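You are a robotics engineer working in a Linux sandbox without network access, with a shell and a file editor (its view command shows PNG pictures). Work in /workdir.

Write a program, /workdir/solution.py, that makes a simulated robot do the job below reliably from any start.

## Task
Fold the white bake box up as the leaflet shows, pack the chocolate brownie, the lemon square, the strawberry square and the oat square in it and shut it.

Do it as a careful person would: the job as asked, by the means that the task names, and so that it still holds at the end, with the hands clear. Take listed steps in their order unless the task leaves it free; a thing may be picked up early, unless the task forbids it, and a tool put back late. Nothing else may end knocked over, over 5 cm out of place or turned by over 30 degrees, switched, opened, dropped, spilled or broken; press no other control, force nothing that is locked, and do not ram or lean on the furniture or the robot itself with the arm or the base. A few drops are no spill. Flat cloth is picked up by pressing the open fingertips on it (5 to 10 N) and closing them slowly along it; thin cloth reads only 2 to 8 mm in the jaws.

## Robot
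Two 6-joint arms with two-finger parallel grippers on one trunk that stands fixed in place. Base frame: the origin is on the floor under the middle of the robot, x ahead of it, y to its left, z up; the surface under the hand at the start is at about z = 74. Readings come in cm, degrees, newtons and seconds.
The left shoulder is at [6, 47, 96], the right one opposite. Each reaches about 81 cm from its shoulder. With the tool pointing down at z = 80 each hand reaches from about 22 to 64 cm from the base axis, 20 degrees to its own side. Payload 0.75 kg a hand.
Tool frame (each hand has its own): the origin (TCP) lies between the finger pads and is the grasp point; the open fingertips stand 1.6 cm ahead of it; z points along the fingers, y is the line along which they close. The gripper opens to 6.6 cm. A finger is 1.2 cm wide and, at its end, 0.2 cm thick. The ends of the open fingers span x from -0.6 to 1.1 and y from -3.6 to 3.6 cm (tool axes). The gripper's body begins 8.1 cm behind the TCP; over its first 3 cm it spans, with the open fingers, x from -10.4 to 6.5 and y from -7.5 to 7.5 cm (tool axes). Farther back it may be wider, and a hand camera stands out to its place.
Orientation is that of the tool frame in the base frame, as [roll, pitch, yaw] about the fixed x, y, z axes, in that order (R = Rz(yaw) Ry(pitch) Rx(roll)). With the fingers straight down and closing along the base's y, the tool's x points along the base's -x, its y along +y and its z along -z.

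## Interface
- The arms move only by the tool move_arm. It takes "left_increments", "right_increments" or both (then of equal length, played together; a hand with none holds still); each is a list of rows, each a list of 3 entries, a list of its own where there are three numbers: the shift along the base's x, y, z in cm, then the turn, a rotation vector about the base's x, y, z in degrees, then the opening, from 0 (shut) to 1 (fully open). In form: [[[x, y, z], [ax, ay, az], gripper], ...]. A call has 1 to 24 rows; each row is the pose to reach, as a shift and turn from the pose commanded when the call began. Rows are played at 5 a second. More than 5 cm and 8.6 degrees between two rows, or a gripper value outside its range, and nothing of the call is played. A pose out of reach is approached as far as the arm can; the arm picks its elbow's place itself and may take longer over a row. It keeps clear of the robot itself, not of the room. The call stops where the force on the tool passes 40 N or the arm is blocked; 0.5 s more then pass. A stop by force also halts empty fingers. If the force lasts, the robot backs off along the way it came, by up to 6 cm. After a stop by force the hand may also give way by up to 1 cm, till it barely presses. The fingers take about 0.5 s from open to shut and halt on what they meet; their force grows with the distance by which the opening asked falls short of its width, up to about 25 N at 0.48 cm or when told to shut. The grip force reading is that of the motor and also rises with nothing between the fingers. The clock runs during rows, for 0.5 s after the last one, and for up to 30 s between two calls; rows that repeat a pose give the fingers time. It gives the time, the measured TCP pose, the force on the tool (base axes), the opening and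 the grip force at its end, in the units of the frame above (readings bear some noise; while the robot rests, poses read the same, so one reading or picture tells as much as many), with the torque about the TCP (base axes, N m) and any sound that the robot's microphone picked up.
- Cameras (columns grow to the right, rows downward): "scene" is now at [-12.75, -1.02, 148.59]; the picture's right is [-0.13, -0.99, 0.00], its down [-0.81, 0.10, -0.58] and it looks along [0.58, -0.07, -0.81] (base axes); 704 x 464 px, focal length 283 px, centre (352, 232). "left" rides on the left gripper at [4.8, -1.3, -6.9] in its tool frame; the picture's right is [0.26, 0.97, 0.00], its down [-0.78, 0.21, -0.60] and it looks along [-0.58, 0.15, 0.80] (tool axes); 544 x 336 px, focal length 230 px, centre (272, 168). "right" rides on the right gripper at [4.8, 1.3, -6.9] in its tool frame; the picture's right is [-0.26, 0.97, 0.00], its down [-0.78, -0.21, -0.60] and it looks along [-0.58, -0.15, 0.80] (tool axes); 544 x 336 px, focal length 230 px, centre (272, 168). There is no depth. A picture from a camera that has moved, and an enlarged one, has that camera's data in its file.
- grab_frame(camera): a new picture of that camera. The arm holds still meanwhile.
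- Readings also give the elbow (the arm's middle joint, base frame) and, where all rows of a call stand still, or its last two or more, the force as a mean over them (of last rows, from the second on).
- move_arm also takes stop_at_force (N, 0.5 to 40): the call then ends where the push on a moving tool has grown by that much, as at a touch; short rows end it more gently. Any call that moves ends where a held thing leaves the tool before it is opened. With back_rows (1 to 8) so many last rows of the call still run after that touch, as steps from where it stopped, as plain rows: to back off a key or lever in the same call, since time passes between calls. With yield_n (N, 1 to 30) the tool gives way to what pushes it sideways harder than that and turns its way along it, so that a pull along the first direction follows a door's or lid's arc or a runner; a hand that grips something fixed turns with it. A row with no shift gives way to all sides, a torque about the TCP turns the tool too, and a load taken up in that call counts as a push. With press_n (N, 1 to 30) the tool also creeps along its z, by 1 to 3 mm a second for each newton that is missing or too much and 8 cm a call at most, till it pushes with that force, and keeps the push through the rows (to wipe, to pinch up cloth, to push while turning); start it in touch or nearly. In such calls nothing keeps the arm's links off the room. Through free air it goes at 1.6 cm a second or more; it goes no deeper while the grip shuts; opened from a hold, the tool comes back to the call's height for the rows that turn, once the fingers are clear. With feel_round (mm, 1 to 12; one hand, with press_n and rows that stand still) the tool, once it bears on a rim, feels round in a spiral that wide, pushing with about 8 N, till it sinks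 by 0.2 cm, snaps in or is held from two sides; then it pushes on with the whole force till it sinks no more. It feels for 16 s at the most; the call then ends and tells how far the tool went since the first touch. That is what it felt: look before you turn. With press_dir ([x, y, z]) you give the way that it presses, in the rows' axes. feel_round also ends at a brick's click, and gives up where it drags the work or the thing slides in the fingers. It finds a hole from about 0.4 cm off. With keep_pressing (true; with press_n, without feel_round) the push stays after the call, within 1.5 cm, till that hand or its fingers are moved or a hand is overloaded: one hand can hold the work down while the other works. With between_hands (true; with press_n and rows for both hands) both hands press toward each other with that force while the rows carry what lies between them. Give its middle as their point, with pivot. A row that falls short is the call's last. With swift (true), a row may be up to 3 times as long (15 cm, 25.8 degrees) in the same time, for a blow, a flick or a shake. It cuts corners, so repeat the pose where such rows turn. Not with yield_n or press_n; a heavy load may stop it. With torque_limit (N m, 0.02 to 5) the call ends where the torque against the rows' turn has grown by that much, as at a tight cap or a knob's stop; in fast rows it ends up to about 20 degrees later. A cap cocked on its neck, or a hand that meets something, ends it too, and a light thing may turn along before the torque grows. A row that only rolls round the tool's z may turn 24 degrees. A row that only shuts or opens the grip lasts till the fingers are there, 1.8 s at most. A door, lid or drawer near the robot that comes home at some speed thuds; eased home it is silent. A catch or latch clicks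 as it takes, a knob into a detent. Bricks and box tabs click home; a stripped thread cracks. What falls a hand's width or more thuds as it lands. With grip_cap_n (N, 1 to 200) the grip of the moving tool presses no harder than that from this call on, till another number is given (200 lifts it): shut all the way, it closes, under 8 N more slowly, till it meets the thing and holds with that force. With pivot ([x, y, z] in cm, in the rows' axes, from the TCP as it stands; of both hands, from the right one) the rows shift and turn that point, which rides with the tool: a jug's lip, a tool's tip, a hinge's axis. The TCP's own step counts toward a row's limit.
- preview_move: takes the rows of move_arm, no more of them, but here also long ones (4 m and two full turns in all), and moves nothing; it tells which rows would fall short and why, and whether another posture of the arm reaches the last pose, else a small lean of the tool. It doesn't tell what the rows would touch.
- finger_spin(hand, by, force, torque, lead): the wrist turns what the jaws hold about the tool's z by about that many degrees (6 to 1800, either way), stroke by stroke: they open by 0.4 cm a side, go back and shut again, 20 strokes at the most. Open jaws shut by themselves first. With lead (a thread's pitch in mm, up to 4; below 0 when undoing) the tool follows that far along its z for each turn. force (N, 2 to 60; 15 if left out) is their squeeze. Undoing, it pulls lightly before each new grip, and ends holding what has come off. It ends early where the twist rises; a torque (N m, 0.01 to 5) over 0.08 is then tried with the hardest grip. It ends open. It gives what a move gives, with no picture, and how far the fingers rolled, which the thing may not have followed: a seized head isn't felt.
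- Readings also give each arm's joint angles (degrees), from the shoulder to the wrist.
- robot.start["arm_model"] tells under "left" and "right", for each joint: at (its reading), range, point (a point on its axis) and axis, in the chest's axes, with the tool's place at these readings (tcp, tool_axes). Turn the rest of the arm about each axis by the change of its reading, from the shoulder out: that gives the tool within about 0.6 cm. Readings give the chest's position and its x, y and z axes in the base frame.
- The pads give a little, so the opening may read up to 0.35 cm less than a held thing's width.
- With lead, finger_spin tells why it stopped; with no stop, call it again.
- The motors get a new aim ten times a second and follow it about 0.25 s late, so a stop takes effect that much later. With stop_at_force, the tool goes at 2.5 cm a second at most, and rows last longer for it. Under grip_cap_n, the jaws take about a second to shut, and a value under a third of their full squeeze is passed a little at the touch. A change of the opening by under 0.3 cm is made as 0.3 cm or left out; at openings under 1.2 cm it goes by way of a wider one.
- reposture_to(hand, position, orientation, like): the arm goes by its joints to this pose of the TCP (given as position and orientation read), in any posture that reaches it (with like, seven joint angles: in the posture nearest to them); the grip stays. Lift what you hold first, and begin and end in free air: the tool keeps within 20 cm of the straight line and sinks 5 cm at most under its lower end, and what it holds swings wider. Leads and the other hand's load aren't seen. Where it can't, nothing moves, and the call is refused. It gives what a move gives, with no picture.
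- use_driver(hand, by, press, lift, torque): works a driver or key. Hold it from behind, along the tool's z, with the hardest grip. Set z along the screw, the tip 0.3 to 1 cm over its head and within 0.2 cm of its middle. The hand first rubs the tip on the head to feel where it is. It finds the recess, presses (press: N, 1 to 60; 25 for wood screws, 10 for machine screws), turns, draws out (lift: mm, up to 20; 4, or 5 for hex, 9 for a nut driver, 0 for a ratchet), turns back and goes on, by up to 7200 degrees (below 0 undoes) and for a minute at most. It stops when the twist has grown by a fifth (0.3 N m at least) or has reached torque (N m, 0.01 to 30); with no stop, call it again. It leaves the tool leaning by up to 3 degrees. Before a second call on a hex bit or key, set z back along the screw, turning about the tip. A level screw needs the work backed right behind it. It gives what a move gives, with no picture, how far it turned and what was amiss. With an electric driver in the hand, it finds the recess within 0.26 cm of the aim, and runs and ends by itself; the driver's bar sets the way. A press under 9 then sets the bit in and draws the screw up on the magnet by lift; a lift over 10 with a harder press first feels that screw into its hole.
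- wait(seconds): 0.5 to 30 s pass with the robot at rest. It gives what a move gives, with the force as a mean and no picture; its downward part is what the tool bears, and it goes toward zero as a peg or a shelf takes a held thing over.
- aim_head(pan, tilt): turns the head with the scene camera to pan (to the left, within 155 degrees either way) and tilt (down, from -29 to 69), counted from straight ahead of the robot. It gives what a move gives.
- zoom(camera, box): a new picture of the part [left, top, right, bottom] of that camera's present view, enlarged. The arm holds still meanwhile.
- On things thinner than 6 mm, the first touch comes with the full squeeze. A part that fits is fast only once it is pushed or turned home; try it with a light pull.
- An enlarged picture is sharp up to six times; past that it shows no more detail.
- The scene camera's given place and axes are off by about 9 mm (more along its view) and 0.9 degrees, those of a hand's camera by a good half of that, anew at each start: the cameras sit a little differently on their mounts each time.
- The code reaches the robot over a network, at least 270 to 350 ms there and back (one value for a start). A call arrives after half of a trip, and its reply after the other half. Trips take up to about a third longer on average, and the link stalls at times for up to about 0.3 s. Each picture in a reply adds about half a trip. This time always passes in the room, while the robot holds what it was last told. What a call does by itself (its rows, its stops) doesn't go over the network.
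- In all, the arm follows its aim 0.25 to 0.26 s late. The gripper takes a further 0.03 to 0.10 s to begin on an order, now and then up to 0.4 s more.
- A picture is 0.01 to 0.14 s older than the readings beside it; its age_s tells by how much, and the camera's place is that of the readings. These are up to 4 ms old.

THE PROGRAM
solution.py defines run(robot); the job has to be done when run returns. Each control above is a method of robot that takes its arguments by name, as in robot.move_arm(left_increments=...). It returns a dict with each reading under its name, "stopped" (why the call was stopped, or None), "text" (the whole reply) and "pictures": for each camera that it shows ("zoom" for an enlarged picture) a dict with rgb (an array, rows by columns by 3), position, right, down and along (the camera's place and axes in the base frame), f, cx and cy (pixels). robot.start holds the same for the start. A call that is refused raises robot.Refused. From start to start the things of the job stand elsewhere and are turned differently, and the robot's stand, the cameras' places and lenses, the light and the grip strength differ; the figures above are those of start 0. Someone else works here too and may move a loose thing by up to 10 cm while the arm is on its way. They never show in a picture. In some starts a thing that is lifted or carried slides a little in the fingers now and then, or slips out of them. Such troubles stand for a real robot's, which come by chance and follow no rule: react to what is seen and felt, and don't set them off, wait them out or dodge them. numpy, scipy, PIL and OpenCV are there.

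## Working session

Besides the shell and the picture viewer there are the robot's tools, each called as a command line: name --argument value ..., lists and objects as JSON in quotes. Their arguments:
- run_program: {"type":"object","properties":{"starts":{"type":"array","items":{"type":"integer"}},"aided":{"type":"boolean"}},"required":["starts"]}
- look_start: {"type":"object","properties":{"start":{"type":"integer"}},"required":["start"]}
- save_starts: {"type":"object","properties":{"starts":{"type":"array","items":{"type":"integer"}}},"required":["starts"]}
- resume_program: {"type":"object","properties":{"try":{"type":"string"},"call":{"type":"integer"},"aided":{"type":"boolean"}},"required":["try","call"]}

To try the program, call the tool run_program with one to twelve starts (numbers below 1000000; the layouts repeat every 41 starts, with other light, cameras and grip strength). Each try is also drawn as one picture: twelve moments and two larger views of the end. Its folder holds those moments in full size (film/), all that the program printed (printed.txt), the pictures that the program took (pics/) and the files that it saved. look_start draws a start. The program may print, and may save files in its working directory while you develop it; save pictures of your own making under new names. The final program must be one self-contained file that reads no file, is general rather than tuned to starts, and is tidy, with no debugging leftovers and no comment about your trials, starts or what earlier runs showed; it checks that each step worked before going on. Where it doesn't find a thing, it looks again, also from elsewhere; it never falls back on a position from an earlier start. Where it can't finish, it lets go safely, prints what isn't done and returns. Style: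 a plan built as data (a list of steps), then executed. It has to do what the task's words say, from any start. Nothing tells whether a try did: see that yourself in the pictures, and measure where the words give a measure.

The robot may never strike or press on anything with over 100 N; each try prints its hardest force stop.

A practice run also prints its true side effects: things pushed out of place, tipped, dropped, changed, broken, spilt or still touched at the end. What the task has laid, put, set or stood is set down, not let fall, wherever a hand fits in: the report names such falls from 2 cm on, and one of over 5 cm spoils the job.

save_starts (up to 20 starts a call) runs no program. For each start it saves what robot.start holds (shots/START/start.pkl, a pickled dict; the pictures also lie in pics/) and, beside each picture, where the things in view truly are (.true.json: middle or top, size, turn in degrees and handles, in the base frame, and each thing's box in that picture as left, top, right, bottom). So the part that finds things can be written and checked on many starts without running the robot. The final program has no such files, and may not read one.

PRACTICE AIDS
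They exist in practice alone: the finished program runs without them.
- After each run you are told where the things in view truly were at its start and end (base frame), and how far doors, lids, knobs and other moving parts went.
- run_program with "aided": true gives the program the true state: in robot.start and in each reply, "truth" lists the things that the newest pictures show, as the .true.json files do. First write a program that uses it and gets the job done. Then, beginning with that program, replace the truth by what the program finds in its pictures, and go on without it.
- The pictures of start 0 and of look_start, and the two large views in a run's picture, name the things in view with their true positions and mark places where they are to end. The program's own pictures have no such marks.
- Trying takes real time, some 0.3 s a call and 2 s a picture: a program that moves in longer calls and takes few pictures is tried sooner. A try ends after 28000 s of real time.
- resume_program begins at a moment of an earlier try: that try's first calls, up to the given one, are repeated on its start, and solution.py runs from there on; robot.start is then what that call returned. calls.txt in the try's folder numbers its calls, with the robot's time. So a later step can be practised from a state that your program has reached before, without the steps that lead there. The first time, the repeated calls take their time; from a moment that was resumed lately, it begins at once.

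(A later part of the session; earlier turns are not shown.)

View /workdir/runs/002_start1/film.png

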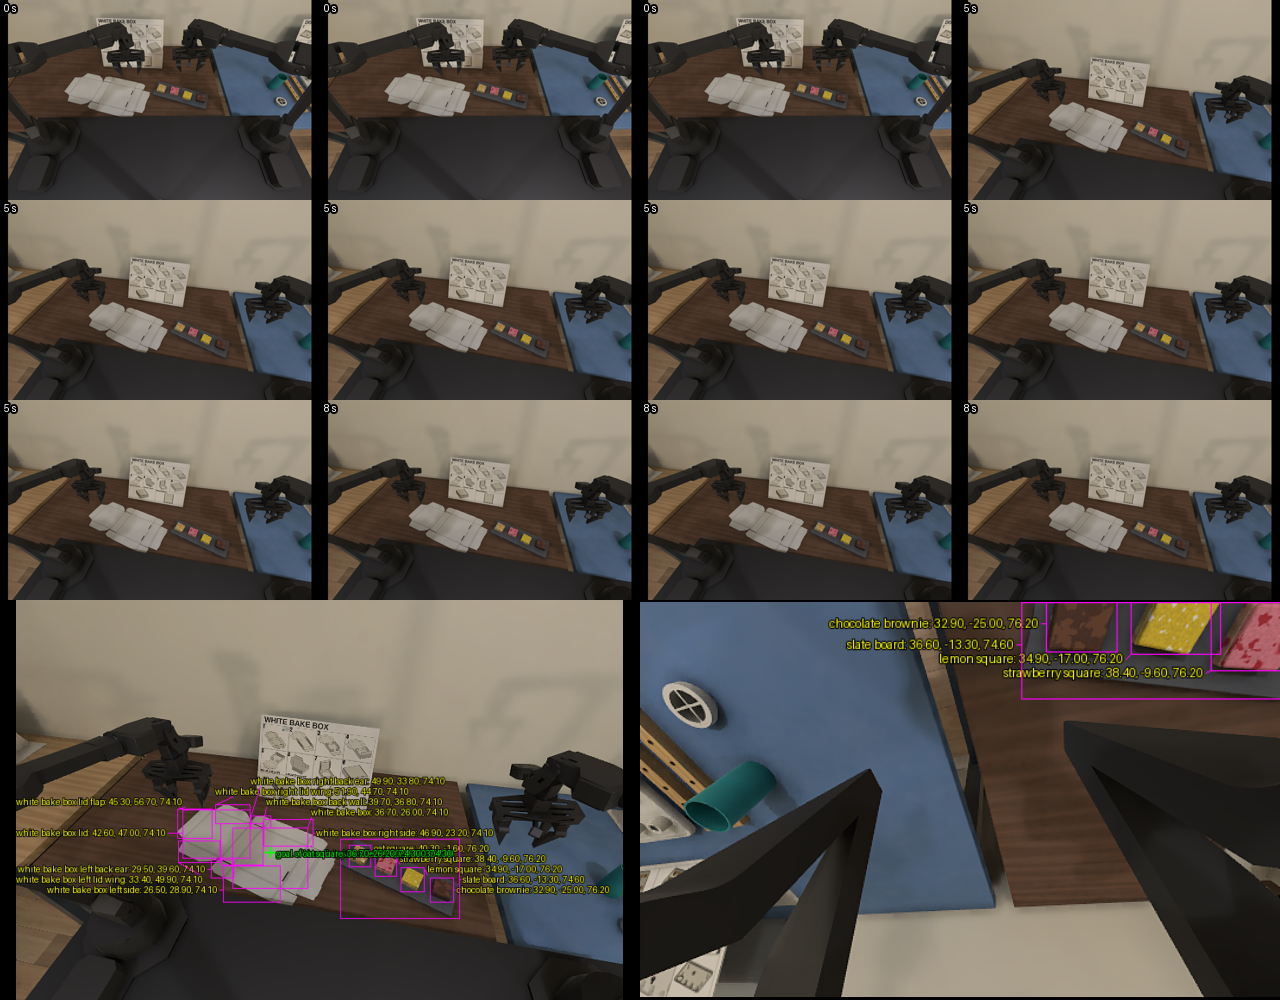

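View /workdir/runs/002_start1/pics/004_zoom.png

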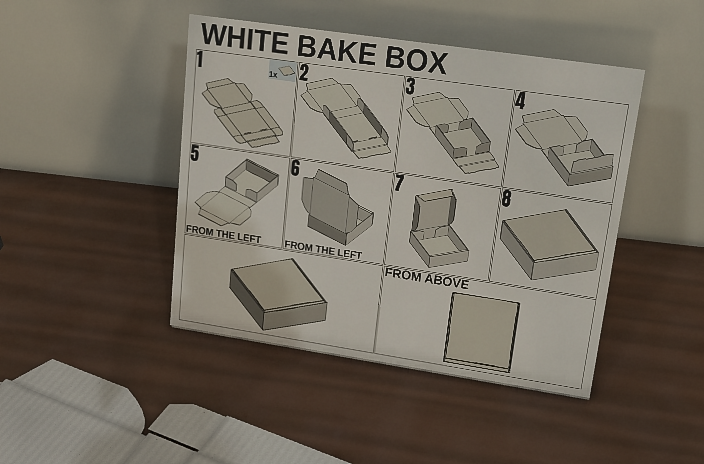

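```bash
cd /workdir; python3 -c "
from PIL import Image
W=Image.new('RGB',(704*2,464*2))
for i,n in enumerate([5,7,6,8]):
    W.paste(Image.open(f'runs/002_start1/pics/00{n}_zoom.png'),(704*(i%2),464*(i//2)))
W.save('/tmp/m.png')"
```

```text
(no output)
```

View /tmp/m.png

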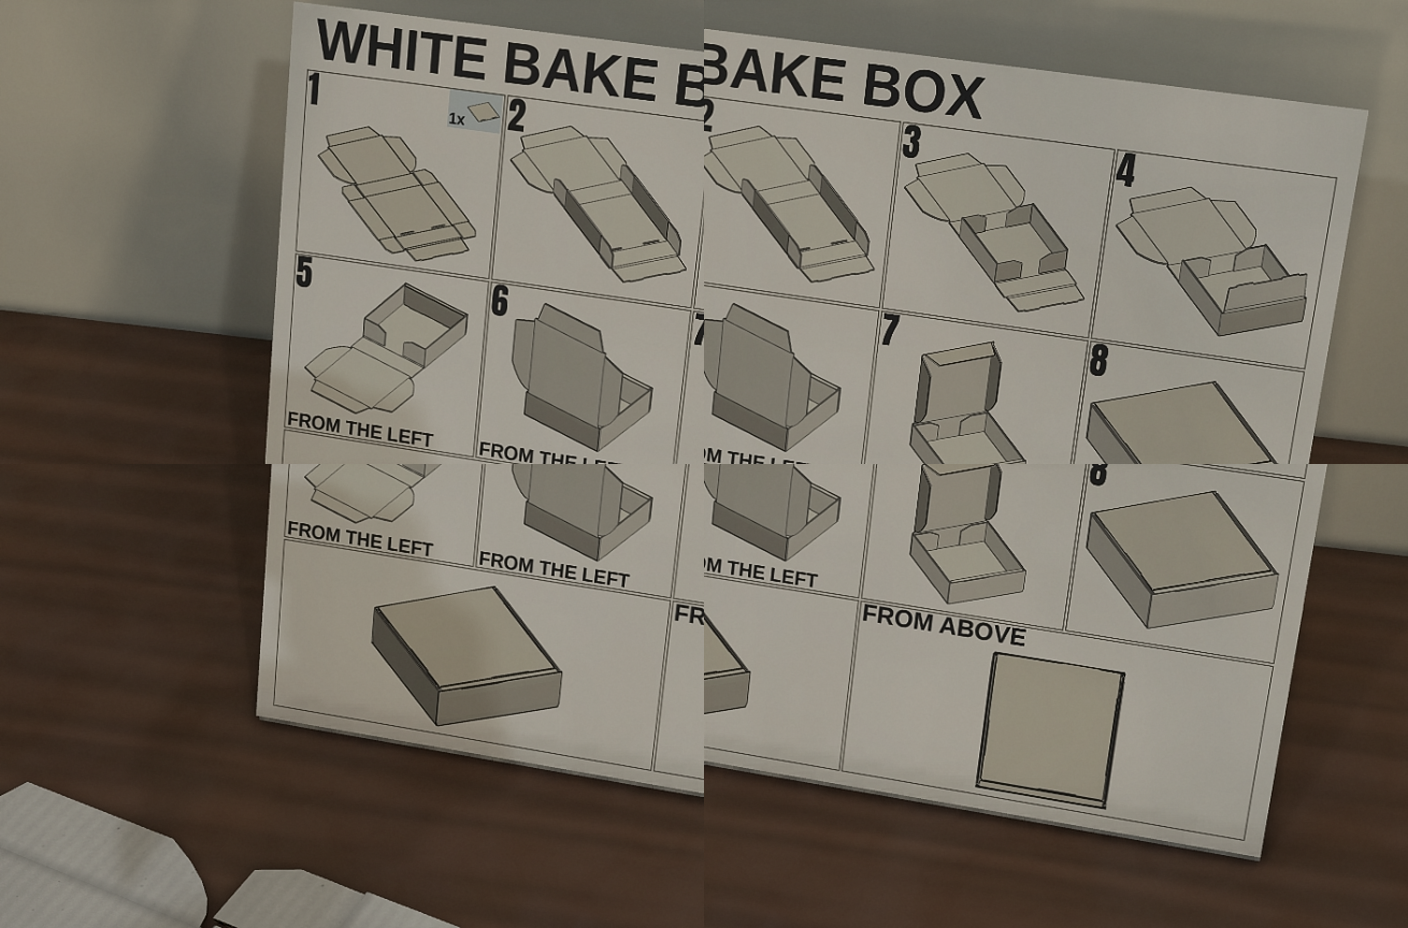

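View /workdir/runs/002_start1/pics/009_zoom.png

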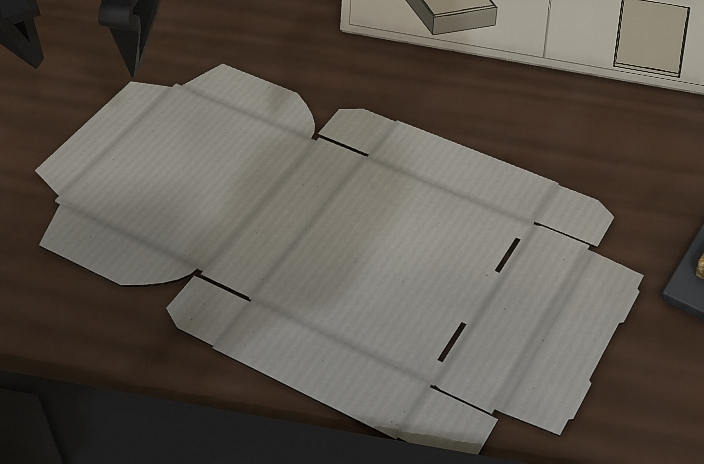

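```bash
cd /workdir; cat > solution.py <<'E'
import numpy as np, json, pickle
from scipy.spatial.transform import Rotation as Rot
def run(robot):
    s=robot.start
    print(s['text'])
    cmd={h:(np.array(s[h+'_position']),Rot.from_euler('xyz',s[h+'_orientation'],degrees=True)) for h in('left','right')}
    def go(h,p,R,g):
        p0,R0=cmd[h]; p=np.array(p,float)
        rv=(R*R0.inv()).as_rotvec(degrees=True)
        n=int(max(2,np.ceil(np.linalg.norm(p-p0)/3),np.ceil(np.linalg.norm(rv)/8)))
        rows=[[list((p-p0)*(i+1)/n),list(rv*(i+1)/n),g] for i in range(n)]
        r=robot.move_arm(**{h+'_increments':rows}); cmd[h]=(p,R)
        print(h,p,r[h+'_position'],r[h+'_orientation'],r['stopped'],r[h+'_ft_force'])
        return r
    def zoomat(X,half):
        d=np.array(X)-np.array(p['position'])
        u,v= p['cx']+p['f']*d@np.array(p['right'])/(d@np.array(p['along'])), p['cy']+p['f']*d@np.array(p['down'])/(d@np.array(p['along']))
        return robot.zoom(camera='scene',box=[u-half*1.5,v-half,u+half*1.5,v+half])
    D=Rot.from_euler('xyz',[180,0,180],degrees=True)
    go('left',[30,60,105],D,1)
    robot.aim_head(pan=0,tilt=45)
    p=robot.grab_frame(camera='scene')['pictures']['scene']
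    T=lambda a,b:Rot.from_euler('yz',[a,b],degrees=True)*D
    for R,g in [(T(0,0),1),(T(0,0),0),(T(0,90),0),(T(-45,90),0)]:
        r=go('right',[30,-5,112],R,g)
        zoomat(np.array(r['right_position'])-R.as_matrix()[:,2]*8,55)
        robot.grab_frame(camera='right')
    go('right',[30,-35,105],D,1)
    robot.aim_head(pan=25,tilt=50)
    p=robot.grab_frame(camera='scene')['pictures']['scene']
    r=zoomat([38,32,74],70)
    print(json.dumps(r['truth']))
    for X in ([34,17,74],[36,30,74],[42,48,74]): zoomat(X,39)
E
```

```text
(no output)
```

run_program --starts '[1]' --aided true

```text
start 1: the program ran to its end; ended at 27 s after 22 calls; force stops 0; side effects: none; picture: runs/003_start1/film.png
truly, at the start (base frame, cm): white bake box middle [36.7, 26.0, 74.1], turned -16.0 degrees; chocolate brownie middle [32.9, -25.0, 76.2], turned -16.0 degrees; white bake box inside top [36.7, 26.2, 74.3], turned -16.0 degrees; lemon square middle [34.9, -17.0, 76.2], turned -23.0 degrees; strawberry square middle [38.4, -9.6, 76.2], turned -17.0 degrees; oat square middle [40.3, -1.6, 76.2], turned -21.0 degrees; white bake box wall top middle [32.9, 12.6, 74.1], turned to -0.0 degrees (shut 90.0, open 0.0); white bake box front wall middle [33.7, 15.3, 74.1], turned to -0.0 degrees (shut 90.0, open 0.0); white bake box inner wall middle [32.2, 10.0, 74.1], turned to 0.0 degrees (shut 90.0, open 0.0); slate board middle [36.6, -13.3, 74.6], turned -19.0 degrees; white bake box left front ear middle [23.4, 18.1, 74.1], turned to -0.0 degrees (shut 90.0, open 0.0); white bake box right front ear middle [43.8, 12.3, 74.1], turned to -0.0 degrees (shut 90.0, open 0.0); white bake box left side middle [26.5, 28.9, 74.1], turned to 0.0 degrees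 (shut 90.0, open 0.0); white bake box right side middle [46.9, 23.2, 74.1], turned to 0.0 degrees (shut 90.0, open 0.0); white bake box back wall middle [39.7, 36.8, 74.1], turned to -0.0 degrees (shut 90.0, open 0.0); white bake box left back ear middle [29.5, 39.6, 74.1], turned to 0.0 degrees (shut 90.0, open 0.0)
truly, at the end (base frame, cm): white bake box middle [36.7, 26.0, 74.1], turned -16.0 degrees; chocolate brownie middle [32.9, -25.0, 76.2], turned -16.0 degrees; white bake box inside top [36.7, 26.2, 74.3], turned -16.0 degrees; lemon square middle [34.9, -17.0, 76.2], turned -23.0 degrees; strawberry square middle [38.4, -9.6, 76.2], turned -17.0 degrees; oat square middle [40.3, -1.6, 76.2], turned -21.0 degrees; white bake box left lid wing middle [33.4, 49.9, 74.1], turned to 0.0 degrees (shut 90.0, open 0.0); white bake box lid flap middle [45.3, 56.7, 74.1], turned to 0.0 degrees (shut 90.0, open 0.0); white bake box lid middle [42.6, 47.0, 74.1], turned to 0.0 degrees (shut 90.0, open 0.0); white bake box left back ear middle [29.5, 39.6, 74.1], turned to 0.0 degrees (shut 90.0, open 0.0); slate board middle [36.6, -13.3, 74.6], turned -19.0 degrees; white bake box back wall middle [39.7, 36.8, 74.1], turned to -0.0 degrees (shut 90.0, open 0.0); white bake box right lid wing middle [51.9, 44.7, 74.1], turned to 0.0 degrees (shut 90.0, open 0.0); white bake box left side middle [26.5, 28.9, 74.1], turned to 0.0 degrees (shut 90.0, open 0.0)
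truly, parts that move: white bake box wall top turns from 90 (shut) to 0 (open) degrees: -0 at the start, -0 to -0 on the way, -0 at the end; white bake box front wall turns from 90 (shut) to 0 (open) degrees: -0 at the start, -0 to -0 on the way, -0 at the end; white bake box inner wall turns from 90 (shut) to 0 (open) degrees: 0 at the start, 0 to 0 on the way, 0 at the end; white bake box left front ear turns from 90 (shut) to 0 (open) degrees: -0 at the start, -0 to -0 on the way, -0 at the end; white bake box right front ear turns from 90 (shut) to 0 (open) degrees: -0 at the start, -0 to -0 on the way, -0 at the end; white bake box left side turns from 90 (shut) to 0 (open) degrees: 0 at the start, 0 to 0 on the way, 0 at the end; white bake box right side turns from 90 (shut) to 0 (open) degrees: 0 at the start, 0 to 0 on the way, 0 at the end; white bake box back wall turns from 90 (shut) to 0 (open) degrees: -0 at the start, -0 to -0 on the way, -0 at the end
ght [ 30.  -5. 112.] [30.37, -4.49, 111.34] [177.6, 43.6, -90.9] None [4.6, 3.2, 1.6]
right [ 30. -35. 105.] [30.18, -34.52, 105.37] [179.2, -0.2, -179.3] None [3.3, 1.6, 0.7]
[{"name": "white bake box", "centre": [36.7, 26.0, 74.1], "size": [16.3, 17.3, 0.3], "yaw": -16.0, "tilt": 0, "foot_top_z": [74.0, 74.3]}, {"name": "chocolate brownie", "centre": [32.9, -25.0, 76.2], "size": [5.0, 5.0, 2.0], "yaw": -16.0, "tilt": 0, "foot_top_z": [75.2, 77.2]}, {"name": "white bake box inside", "top": [36.7, 26.2, 74.3], "size": [13.6, 13.6], "yaw": -16.0}, {"name": "lemon square", "centre": [34.9, -17.0, 76.2], "size": [5.0, 5.0, 2.0], "yaw": -23.0, "tilt": 0, "foot_top_z": [75.2, 77.2]}, {"name": "strawberry square", "centre": [38.4, -9.6, 76.2], "size": [5.0, 5.0, 2.0], "yaw": -17.0, "tilt": 0, "foot_top_z": [75.2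, 77.2]}, {"name": "oat square", "centre": [40.3, -1.6, 76.2], "size": [5.0, 5.0, 2.0], "yaw": -21.0, "tilt": 0, "foot_top_z": [75.2, 77.2]}, {"name": "white bake box left lid wing", "centre": [33.4, 49.9, 74.1], "handles": [[32.4, 51.3, 74.1]], "moves": "turns", "axis": [0.27, 0.96, 0.0], "pivot": [35.2, 49.1, 74.1], "now": 0.0, "shut_open": [90.0, 0.0]}, {"name": "white bake box lid flap", "centre": [45.3, 56.7, 74.1], "handles": [[45.7, 58.0, 74.1]], "moves": "turns", "axis": [0.96, -0.27, 0.0], "pivot": [44.8, 54.8, 74.1], "now": 0.0, "shut_open": [90.0, 0.0]}, {"name": "white bake box lid", "centre": [42.6, 47.0, 74.1], "moves": "turns", "axis": [0.96, -0.27, 0.0], "pivot": [40.4, 39.1, 74.1], "now": 0.0, "shut_open": [90.0, 0.0]}, {"name": "white bake box left back ear", "centre": [29.5, 39.6, 74.1], "handles": [[31.0, 41.3, 74.1]], "moves": "turns", "axis": [0.96, -0.27, 0.0], "pivot": [28.7, 36.9, 74.1], "now": 0.0, "shut_open": [90.0, 0.0]}, {"name": "slate board", "centre": [36.6, -13.3, 74.6], "size": [11.0, 33.0, 1.2], "yaw": -19.0, "tilt": 0, "foot_top_z": [74.0, 75.2]}, {"name": "white bake box back wall", "centre": [39.7, 36.8, 74.1], "moves": "turns", "axis": [0.96, -0.27, 0.0], "pivot": [39.0, 34.4, 74.1], "now": -0.0, "shut_open": [90.0, 0.0]}, {"name": "white bake box right lid wing", "centre": [51.9, 44.7, 74.1], "handles": [[53.6, 45.4, 74.1]], "moves": "turns", "axis": [-0.27, -0.96, 0.0], "pivot": [50.0, 44.9, 74.1], "now": 0.0, "shut_open": [90.0, 0.0]}, {"name": "white bake box left side", "centre": [26.5, 28.9, 74.1], "moves": "turns", "axis": [0.27, 0.96, 0.0], "pivot": [28.8, 28.3, 74.1], "now": 0.0, "shut_open": [90.0, 0.0]}]
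```

```bash
cd /workdir; grep -v '^\[{' runs/003_start1/printed.txt; ls runs/003_start1/pics/*.png; cat > mont.py <<'E'
import sys
from PIL import Image
cols=int(sys.argv[1]); sc=float(sys.argv[2]); fs=sys.argv[3:]
ims=[Image.open(f).convert('RGB') for f in fs]
ims=[i.resize((int(i.width*sc),int(i.height*sc)),Image.LANCZOS) for i in ims]
w=max(i.width for i in ims);h=max(i.height for i in ims)
W=Image.new('RGB',(w*cols,h*((len(ims)+cols-1)//cols)))
for k,i in enumerate(ims): W.paste(i,(w*(k%cols),h*(k//cols)))
W.save('/tmp/m.png')
E
python3 mont.py 2 1 $(ls runs/003_start1/pics/*zoom.png | head -4)
```

```text
time: 0.0
left_position: [32.81, 13.4, 99.29]
left_orientation: [179.3, -0.4, 179.9]
left_ft_force: [0.5, -0.1, -0.3]
left_torque: [-0.02, -0.05, 0.05]
left_width: 6.6
left_gripper_force: 0.0
left_joint angles: [51.4, 15.1, 0.0, 82.9, 0.0, 82.8, 51.3]
left_elbow: [14.41, 36.4, 123.4]
right_position: [32.7, -13.43, 100.65]
right_orientation: [-179.5, -0.5, -179.9]
right_ft_force: [1.3, 0.4, 0.2]
right_torque: [-0.02, 0.02, 0.02]
right_width: 6.6
right_gripper_force: 0.1
right_joint angles: [51.4, 14.5, 0.0, 81.0, 0.2, 85.2, 51.3]
right_elbow: [14.32, -36.59, 123.49]
chest position: [0.01, -0.0, 95.98]
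chest axes: [[1.0, -0.0002, 0.0], [0.0002, 1.0, 0.0], [0.0, 0.0, 1.0]]
head pan, tilt: [-0.8, 58.4]
left [ 30.  60. 105.] [29.83, 59.65, 105.35] [-178.9, 0.0, 180.0] None [-1.4, -1.4, -2.7]
right [ 30.  -5. 112.] [30.37, -4.61, 112.72] [178.2, 1.1, -179.9] None [-2.1, -3.6, -2.3]
right [ 30.  -5. 112.] [30.7, -3.99, 112.5] [176.9, 1.9, -179.9] None [-0.8, -1.8, -2.3]
right [ 30.  -5. 112.] [30.63, -3.8, 112.01] [-179.7, 3.1, -90.4] None [-1.5, -1.6, -5.0]
right [ 30.  -5. 112.] [30.37, -4.49, 111.34] [177.6, 43.6, -90.9] None [4.6, 3.2, 1.6]
right [ 30. -35. 105.] [30.18, -34.52, 105.37] [179.2, -0.2, -179.3] None [3.3, 1.6, 0.7]
runs/003_start1/pics/000_left.png
runs/003_start1/pics/000_right.png
runs/003_start1/pics/000_scene.png
runs/003_start1/pics/004_scene.png
runs/003_start1/pics/006_zoom.png
runs/003_start1/pics/007_right.png
runs/003_start1/pics/009_zoom.png
runs/003_start1/pics/011_right.png
runs/003_start1/pics/013_zoom.png
runs/003_start1/pics/014_right.png
runs/003_start1/pics/017_zoom.png
runs/003_start1/pics/018_right.png
runs/003_start1/pics/022_scene.png
runs/003_start1/pics/023_zoom.png
runs/003_start1/pics/024_zoom.png
runs/003_start1/pics/025_zoom.png
runs/003_start1/pics/026_zoom.png
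```

View /tmp/m.png

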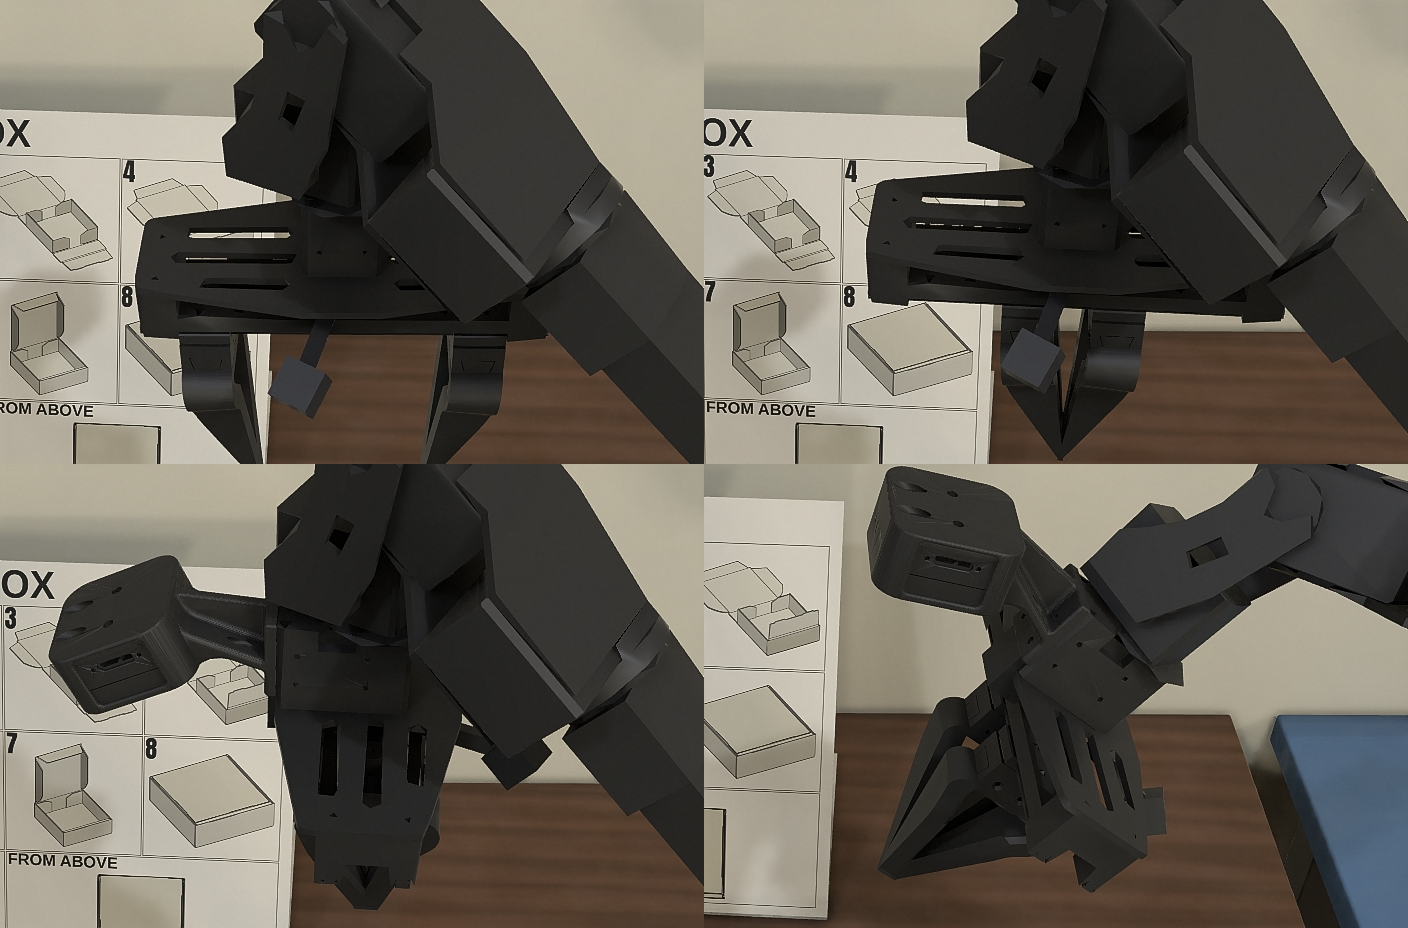

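```bash
cd /workdir; P=runs/003_start1/pics; python3 mont.py 2 1 $P/007_right.png $P/011_right.png $P/023_zoom.png $P/024_zoom.png $P/025_zoom.png $P/026_zoom.png; cat runs/003_start1/calls.txt | head -30
```

```text
1 3.9 s move_arm
2 5.4 s aim_head
3 5.8 s grab_frame
4 7.9 s move_arm
5 8.3 s zoom
6 8.8 s grab_frame
7 10.6 s move_arm
8 11.0 s zoom
9 11.5 s grab_frame
10 14.9 s move_arm
11 15.3 s zoom
12 15.8 s grab_frame
13 18.0 s move_arm
14 18.4 s zoom
15 18.9 s grab_frame
16 22.5 s move_arm
17 24.1 s aim_head
18 24.5 s grab_frame
19 25.0 s zoom
20 25.5 s zoom
21 26.1 s zoom
22 26.5 s zoom
```

View /tmp/m.png

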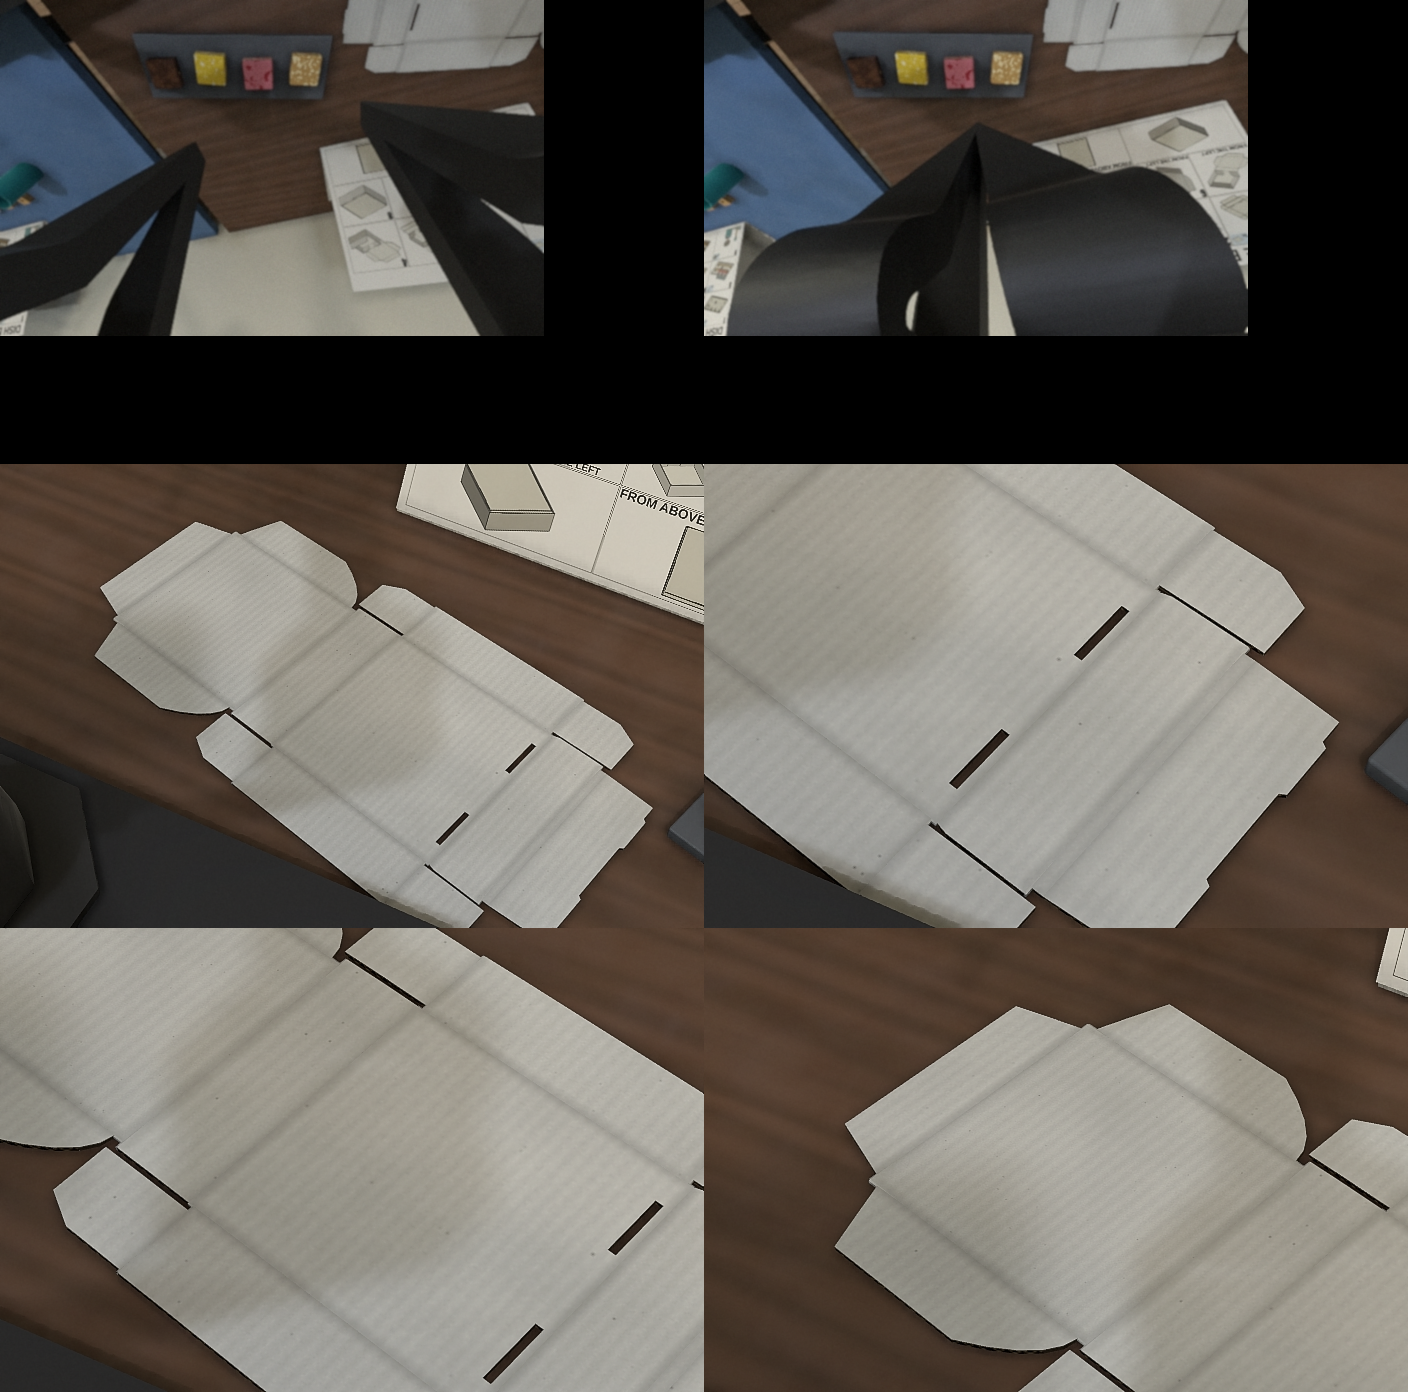

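```bash
cd /workdir; cat > dv.py <<'E'
import json, numpy as np, cv2
from PIL import Image
def load(path):
    p=json.load(open(path[:-4]+'.json')); p['rgb']=np.array(Image.open(path).convert('RGB'))
    for k in('position','right','down','along'): p[k]=np.array(p[k],float)
    return p
def proj(p,X):
    d=np.asarray(X,float)-p['position']; z=d@p['along']
    return np.stack([p['cx']+p['f']*(d@p['right'])/z,p['cy']+p['f']*(d@p['down'])/z],-1)
def rect(p,c,yaw,z,xr,yr,s):
    a=np.radians(yaw); ex=np.array([np.cos(a),np.sin(a),0]); ey=np.array([-np.sin(a),np.cos(a),0])
    # image: columns = -y , rows = -x
    ys=np.arange(yr[1],yr[0],-1/s); xs=np.arange(xr[1],xr[0],-1/s)
    X=np.array([c[0],c[1],z])+xs[:,None,None]*ex+ys[None,:,None]*ey
    uv=proj(p,X).astype(np.float32)
    return cv2.remap(p['rgb'],uv[...,0]-.5,uv[...,1]-.5,cv2.INTER_CUBIC)
E
python3 - <<'E'
import sys; sys.path.insert(0,'/workdir')
from dv import *
P='runs/003_start1/pics/'
out=None
for n in (23,24,26,25):
    p=load(P+f'0{n}_zoom.png'); im=rect(p,(36.7,26.0),-15.8,74.3,(-16,16),(-22,37),30)
    if out is None: out=im
    else:
        m=cv2.erode((im.sum(2)>0).astype(np.uint8),np.ones((7,7)))>0; out[m]=im[m]
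out=np.ascontiguousarray(out)
for y in range(-22,37):
    u=int((37-y)*30); cv2.line(out,(u,0),(u,15 if y%5 else 30),(255,255,0)); 
    if y%5==0: cv2.putText(out,str(y),(u,45),0,.5,(255,255,0))
for x in range(-16,16):
    v=int((16-x)*30); cv2.line(out,(0,v),(15 if x%5 else 30,v),(255,255,0))
    if x%5==0: cv2.putText(out,str(x),(35,v),0,.5,(255,255,0))
Image.fromarray(out).save('/tmp/m.png')
E
```

```text
(no output)
```

View /tmp/m.png

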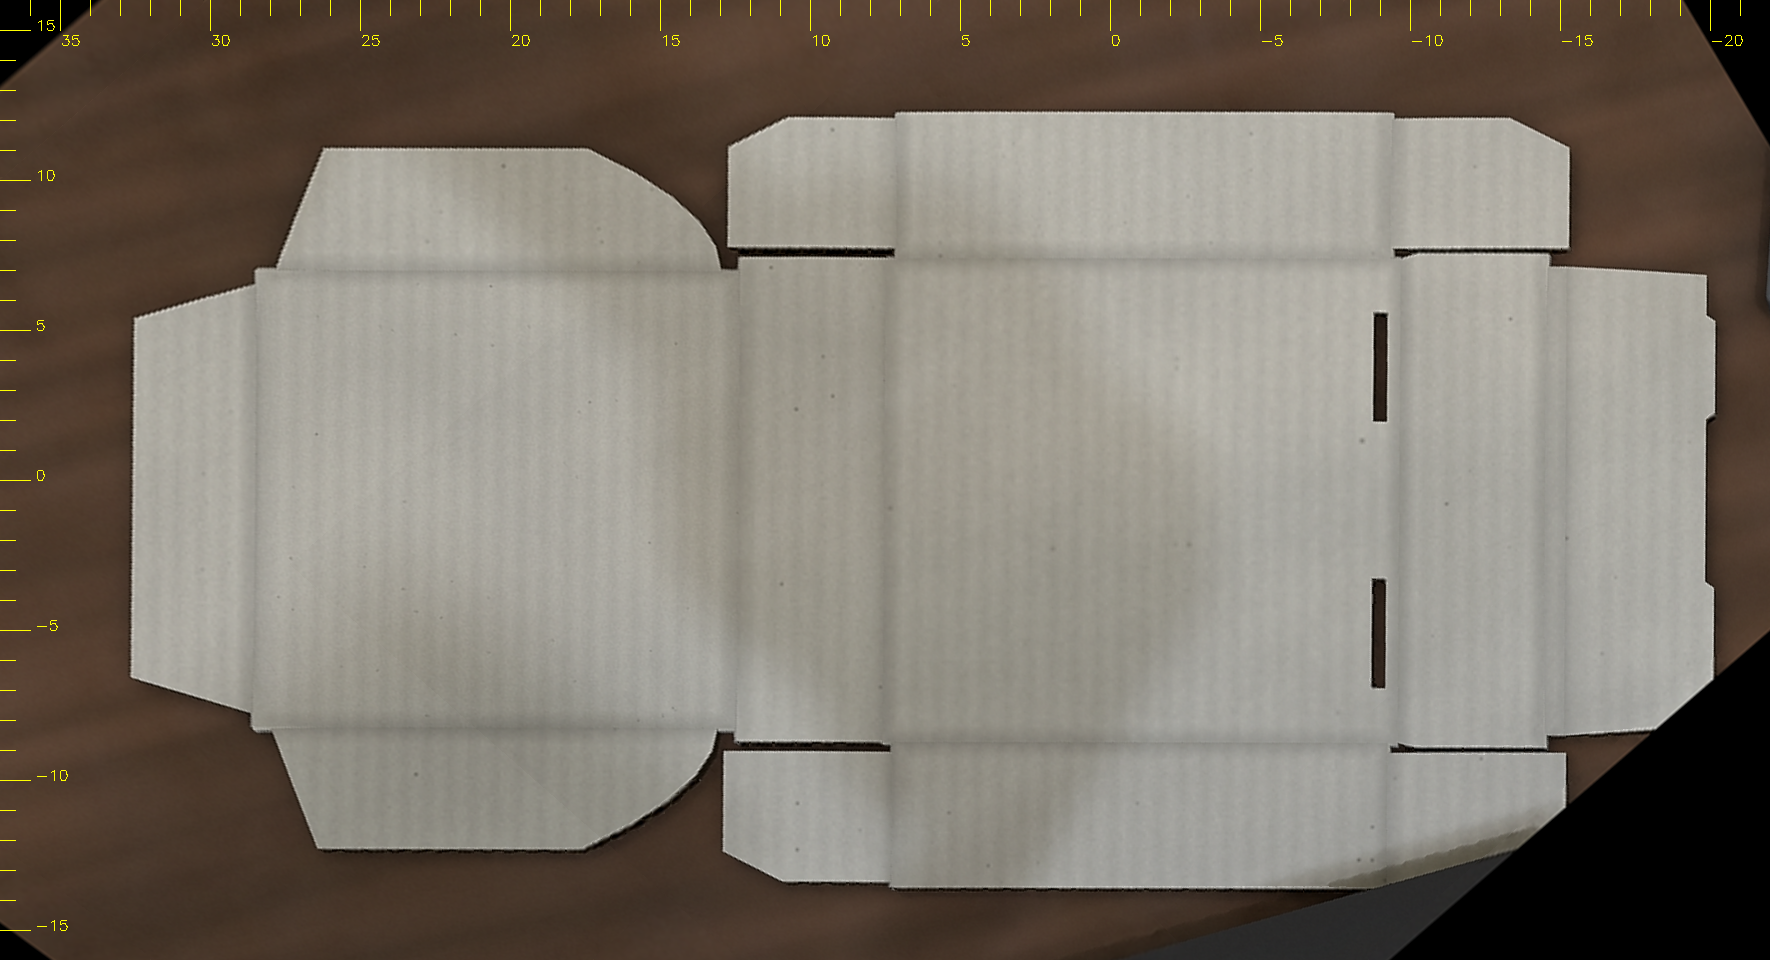

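```bash
cd /workdir; python3 - <<'E'
import sys; sys.path.insert(0,'/workdir')
from dv import *
ims=[]
for s in range(20):
    p=load(f'shots/{s}/pics/000_scene.png'); im=rect(p,(0,0),0,74.1,(10,95),(-55,70),3.2).copy()
    for x in range(20,90,10):
        for y in range(-50,70,10):
            cv2.circle(im,(int((70-y)*3.2),int((95-x)*3.2)),1,(0,255,0) if y else (255,0,0),-1)
    cv2.putText(im,str(s),(5,20),0,.7,(255,0,0),2)
    ims.append(im)
Image.fromarray(np.vstack([np.hstack(ims[i*4:i*4+4]) for i in range(5)])).save('/tmp/m.png')
E
```

```text
(no output)
```

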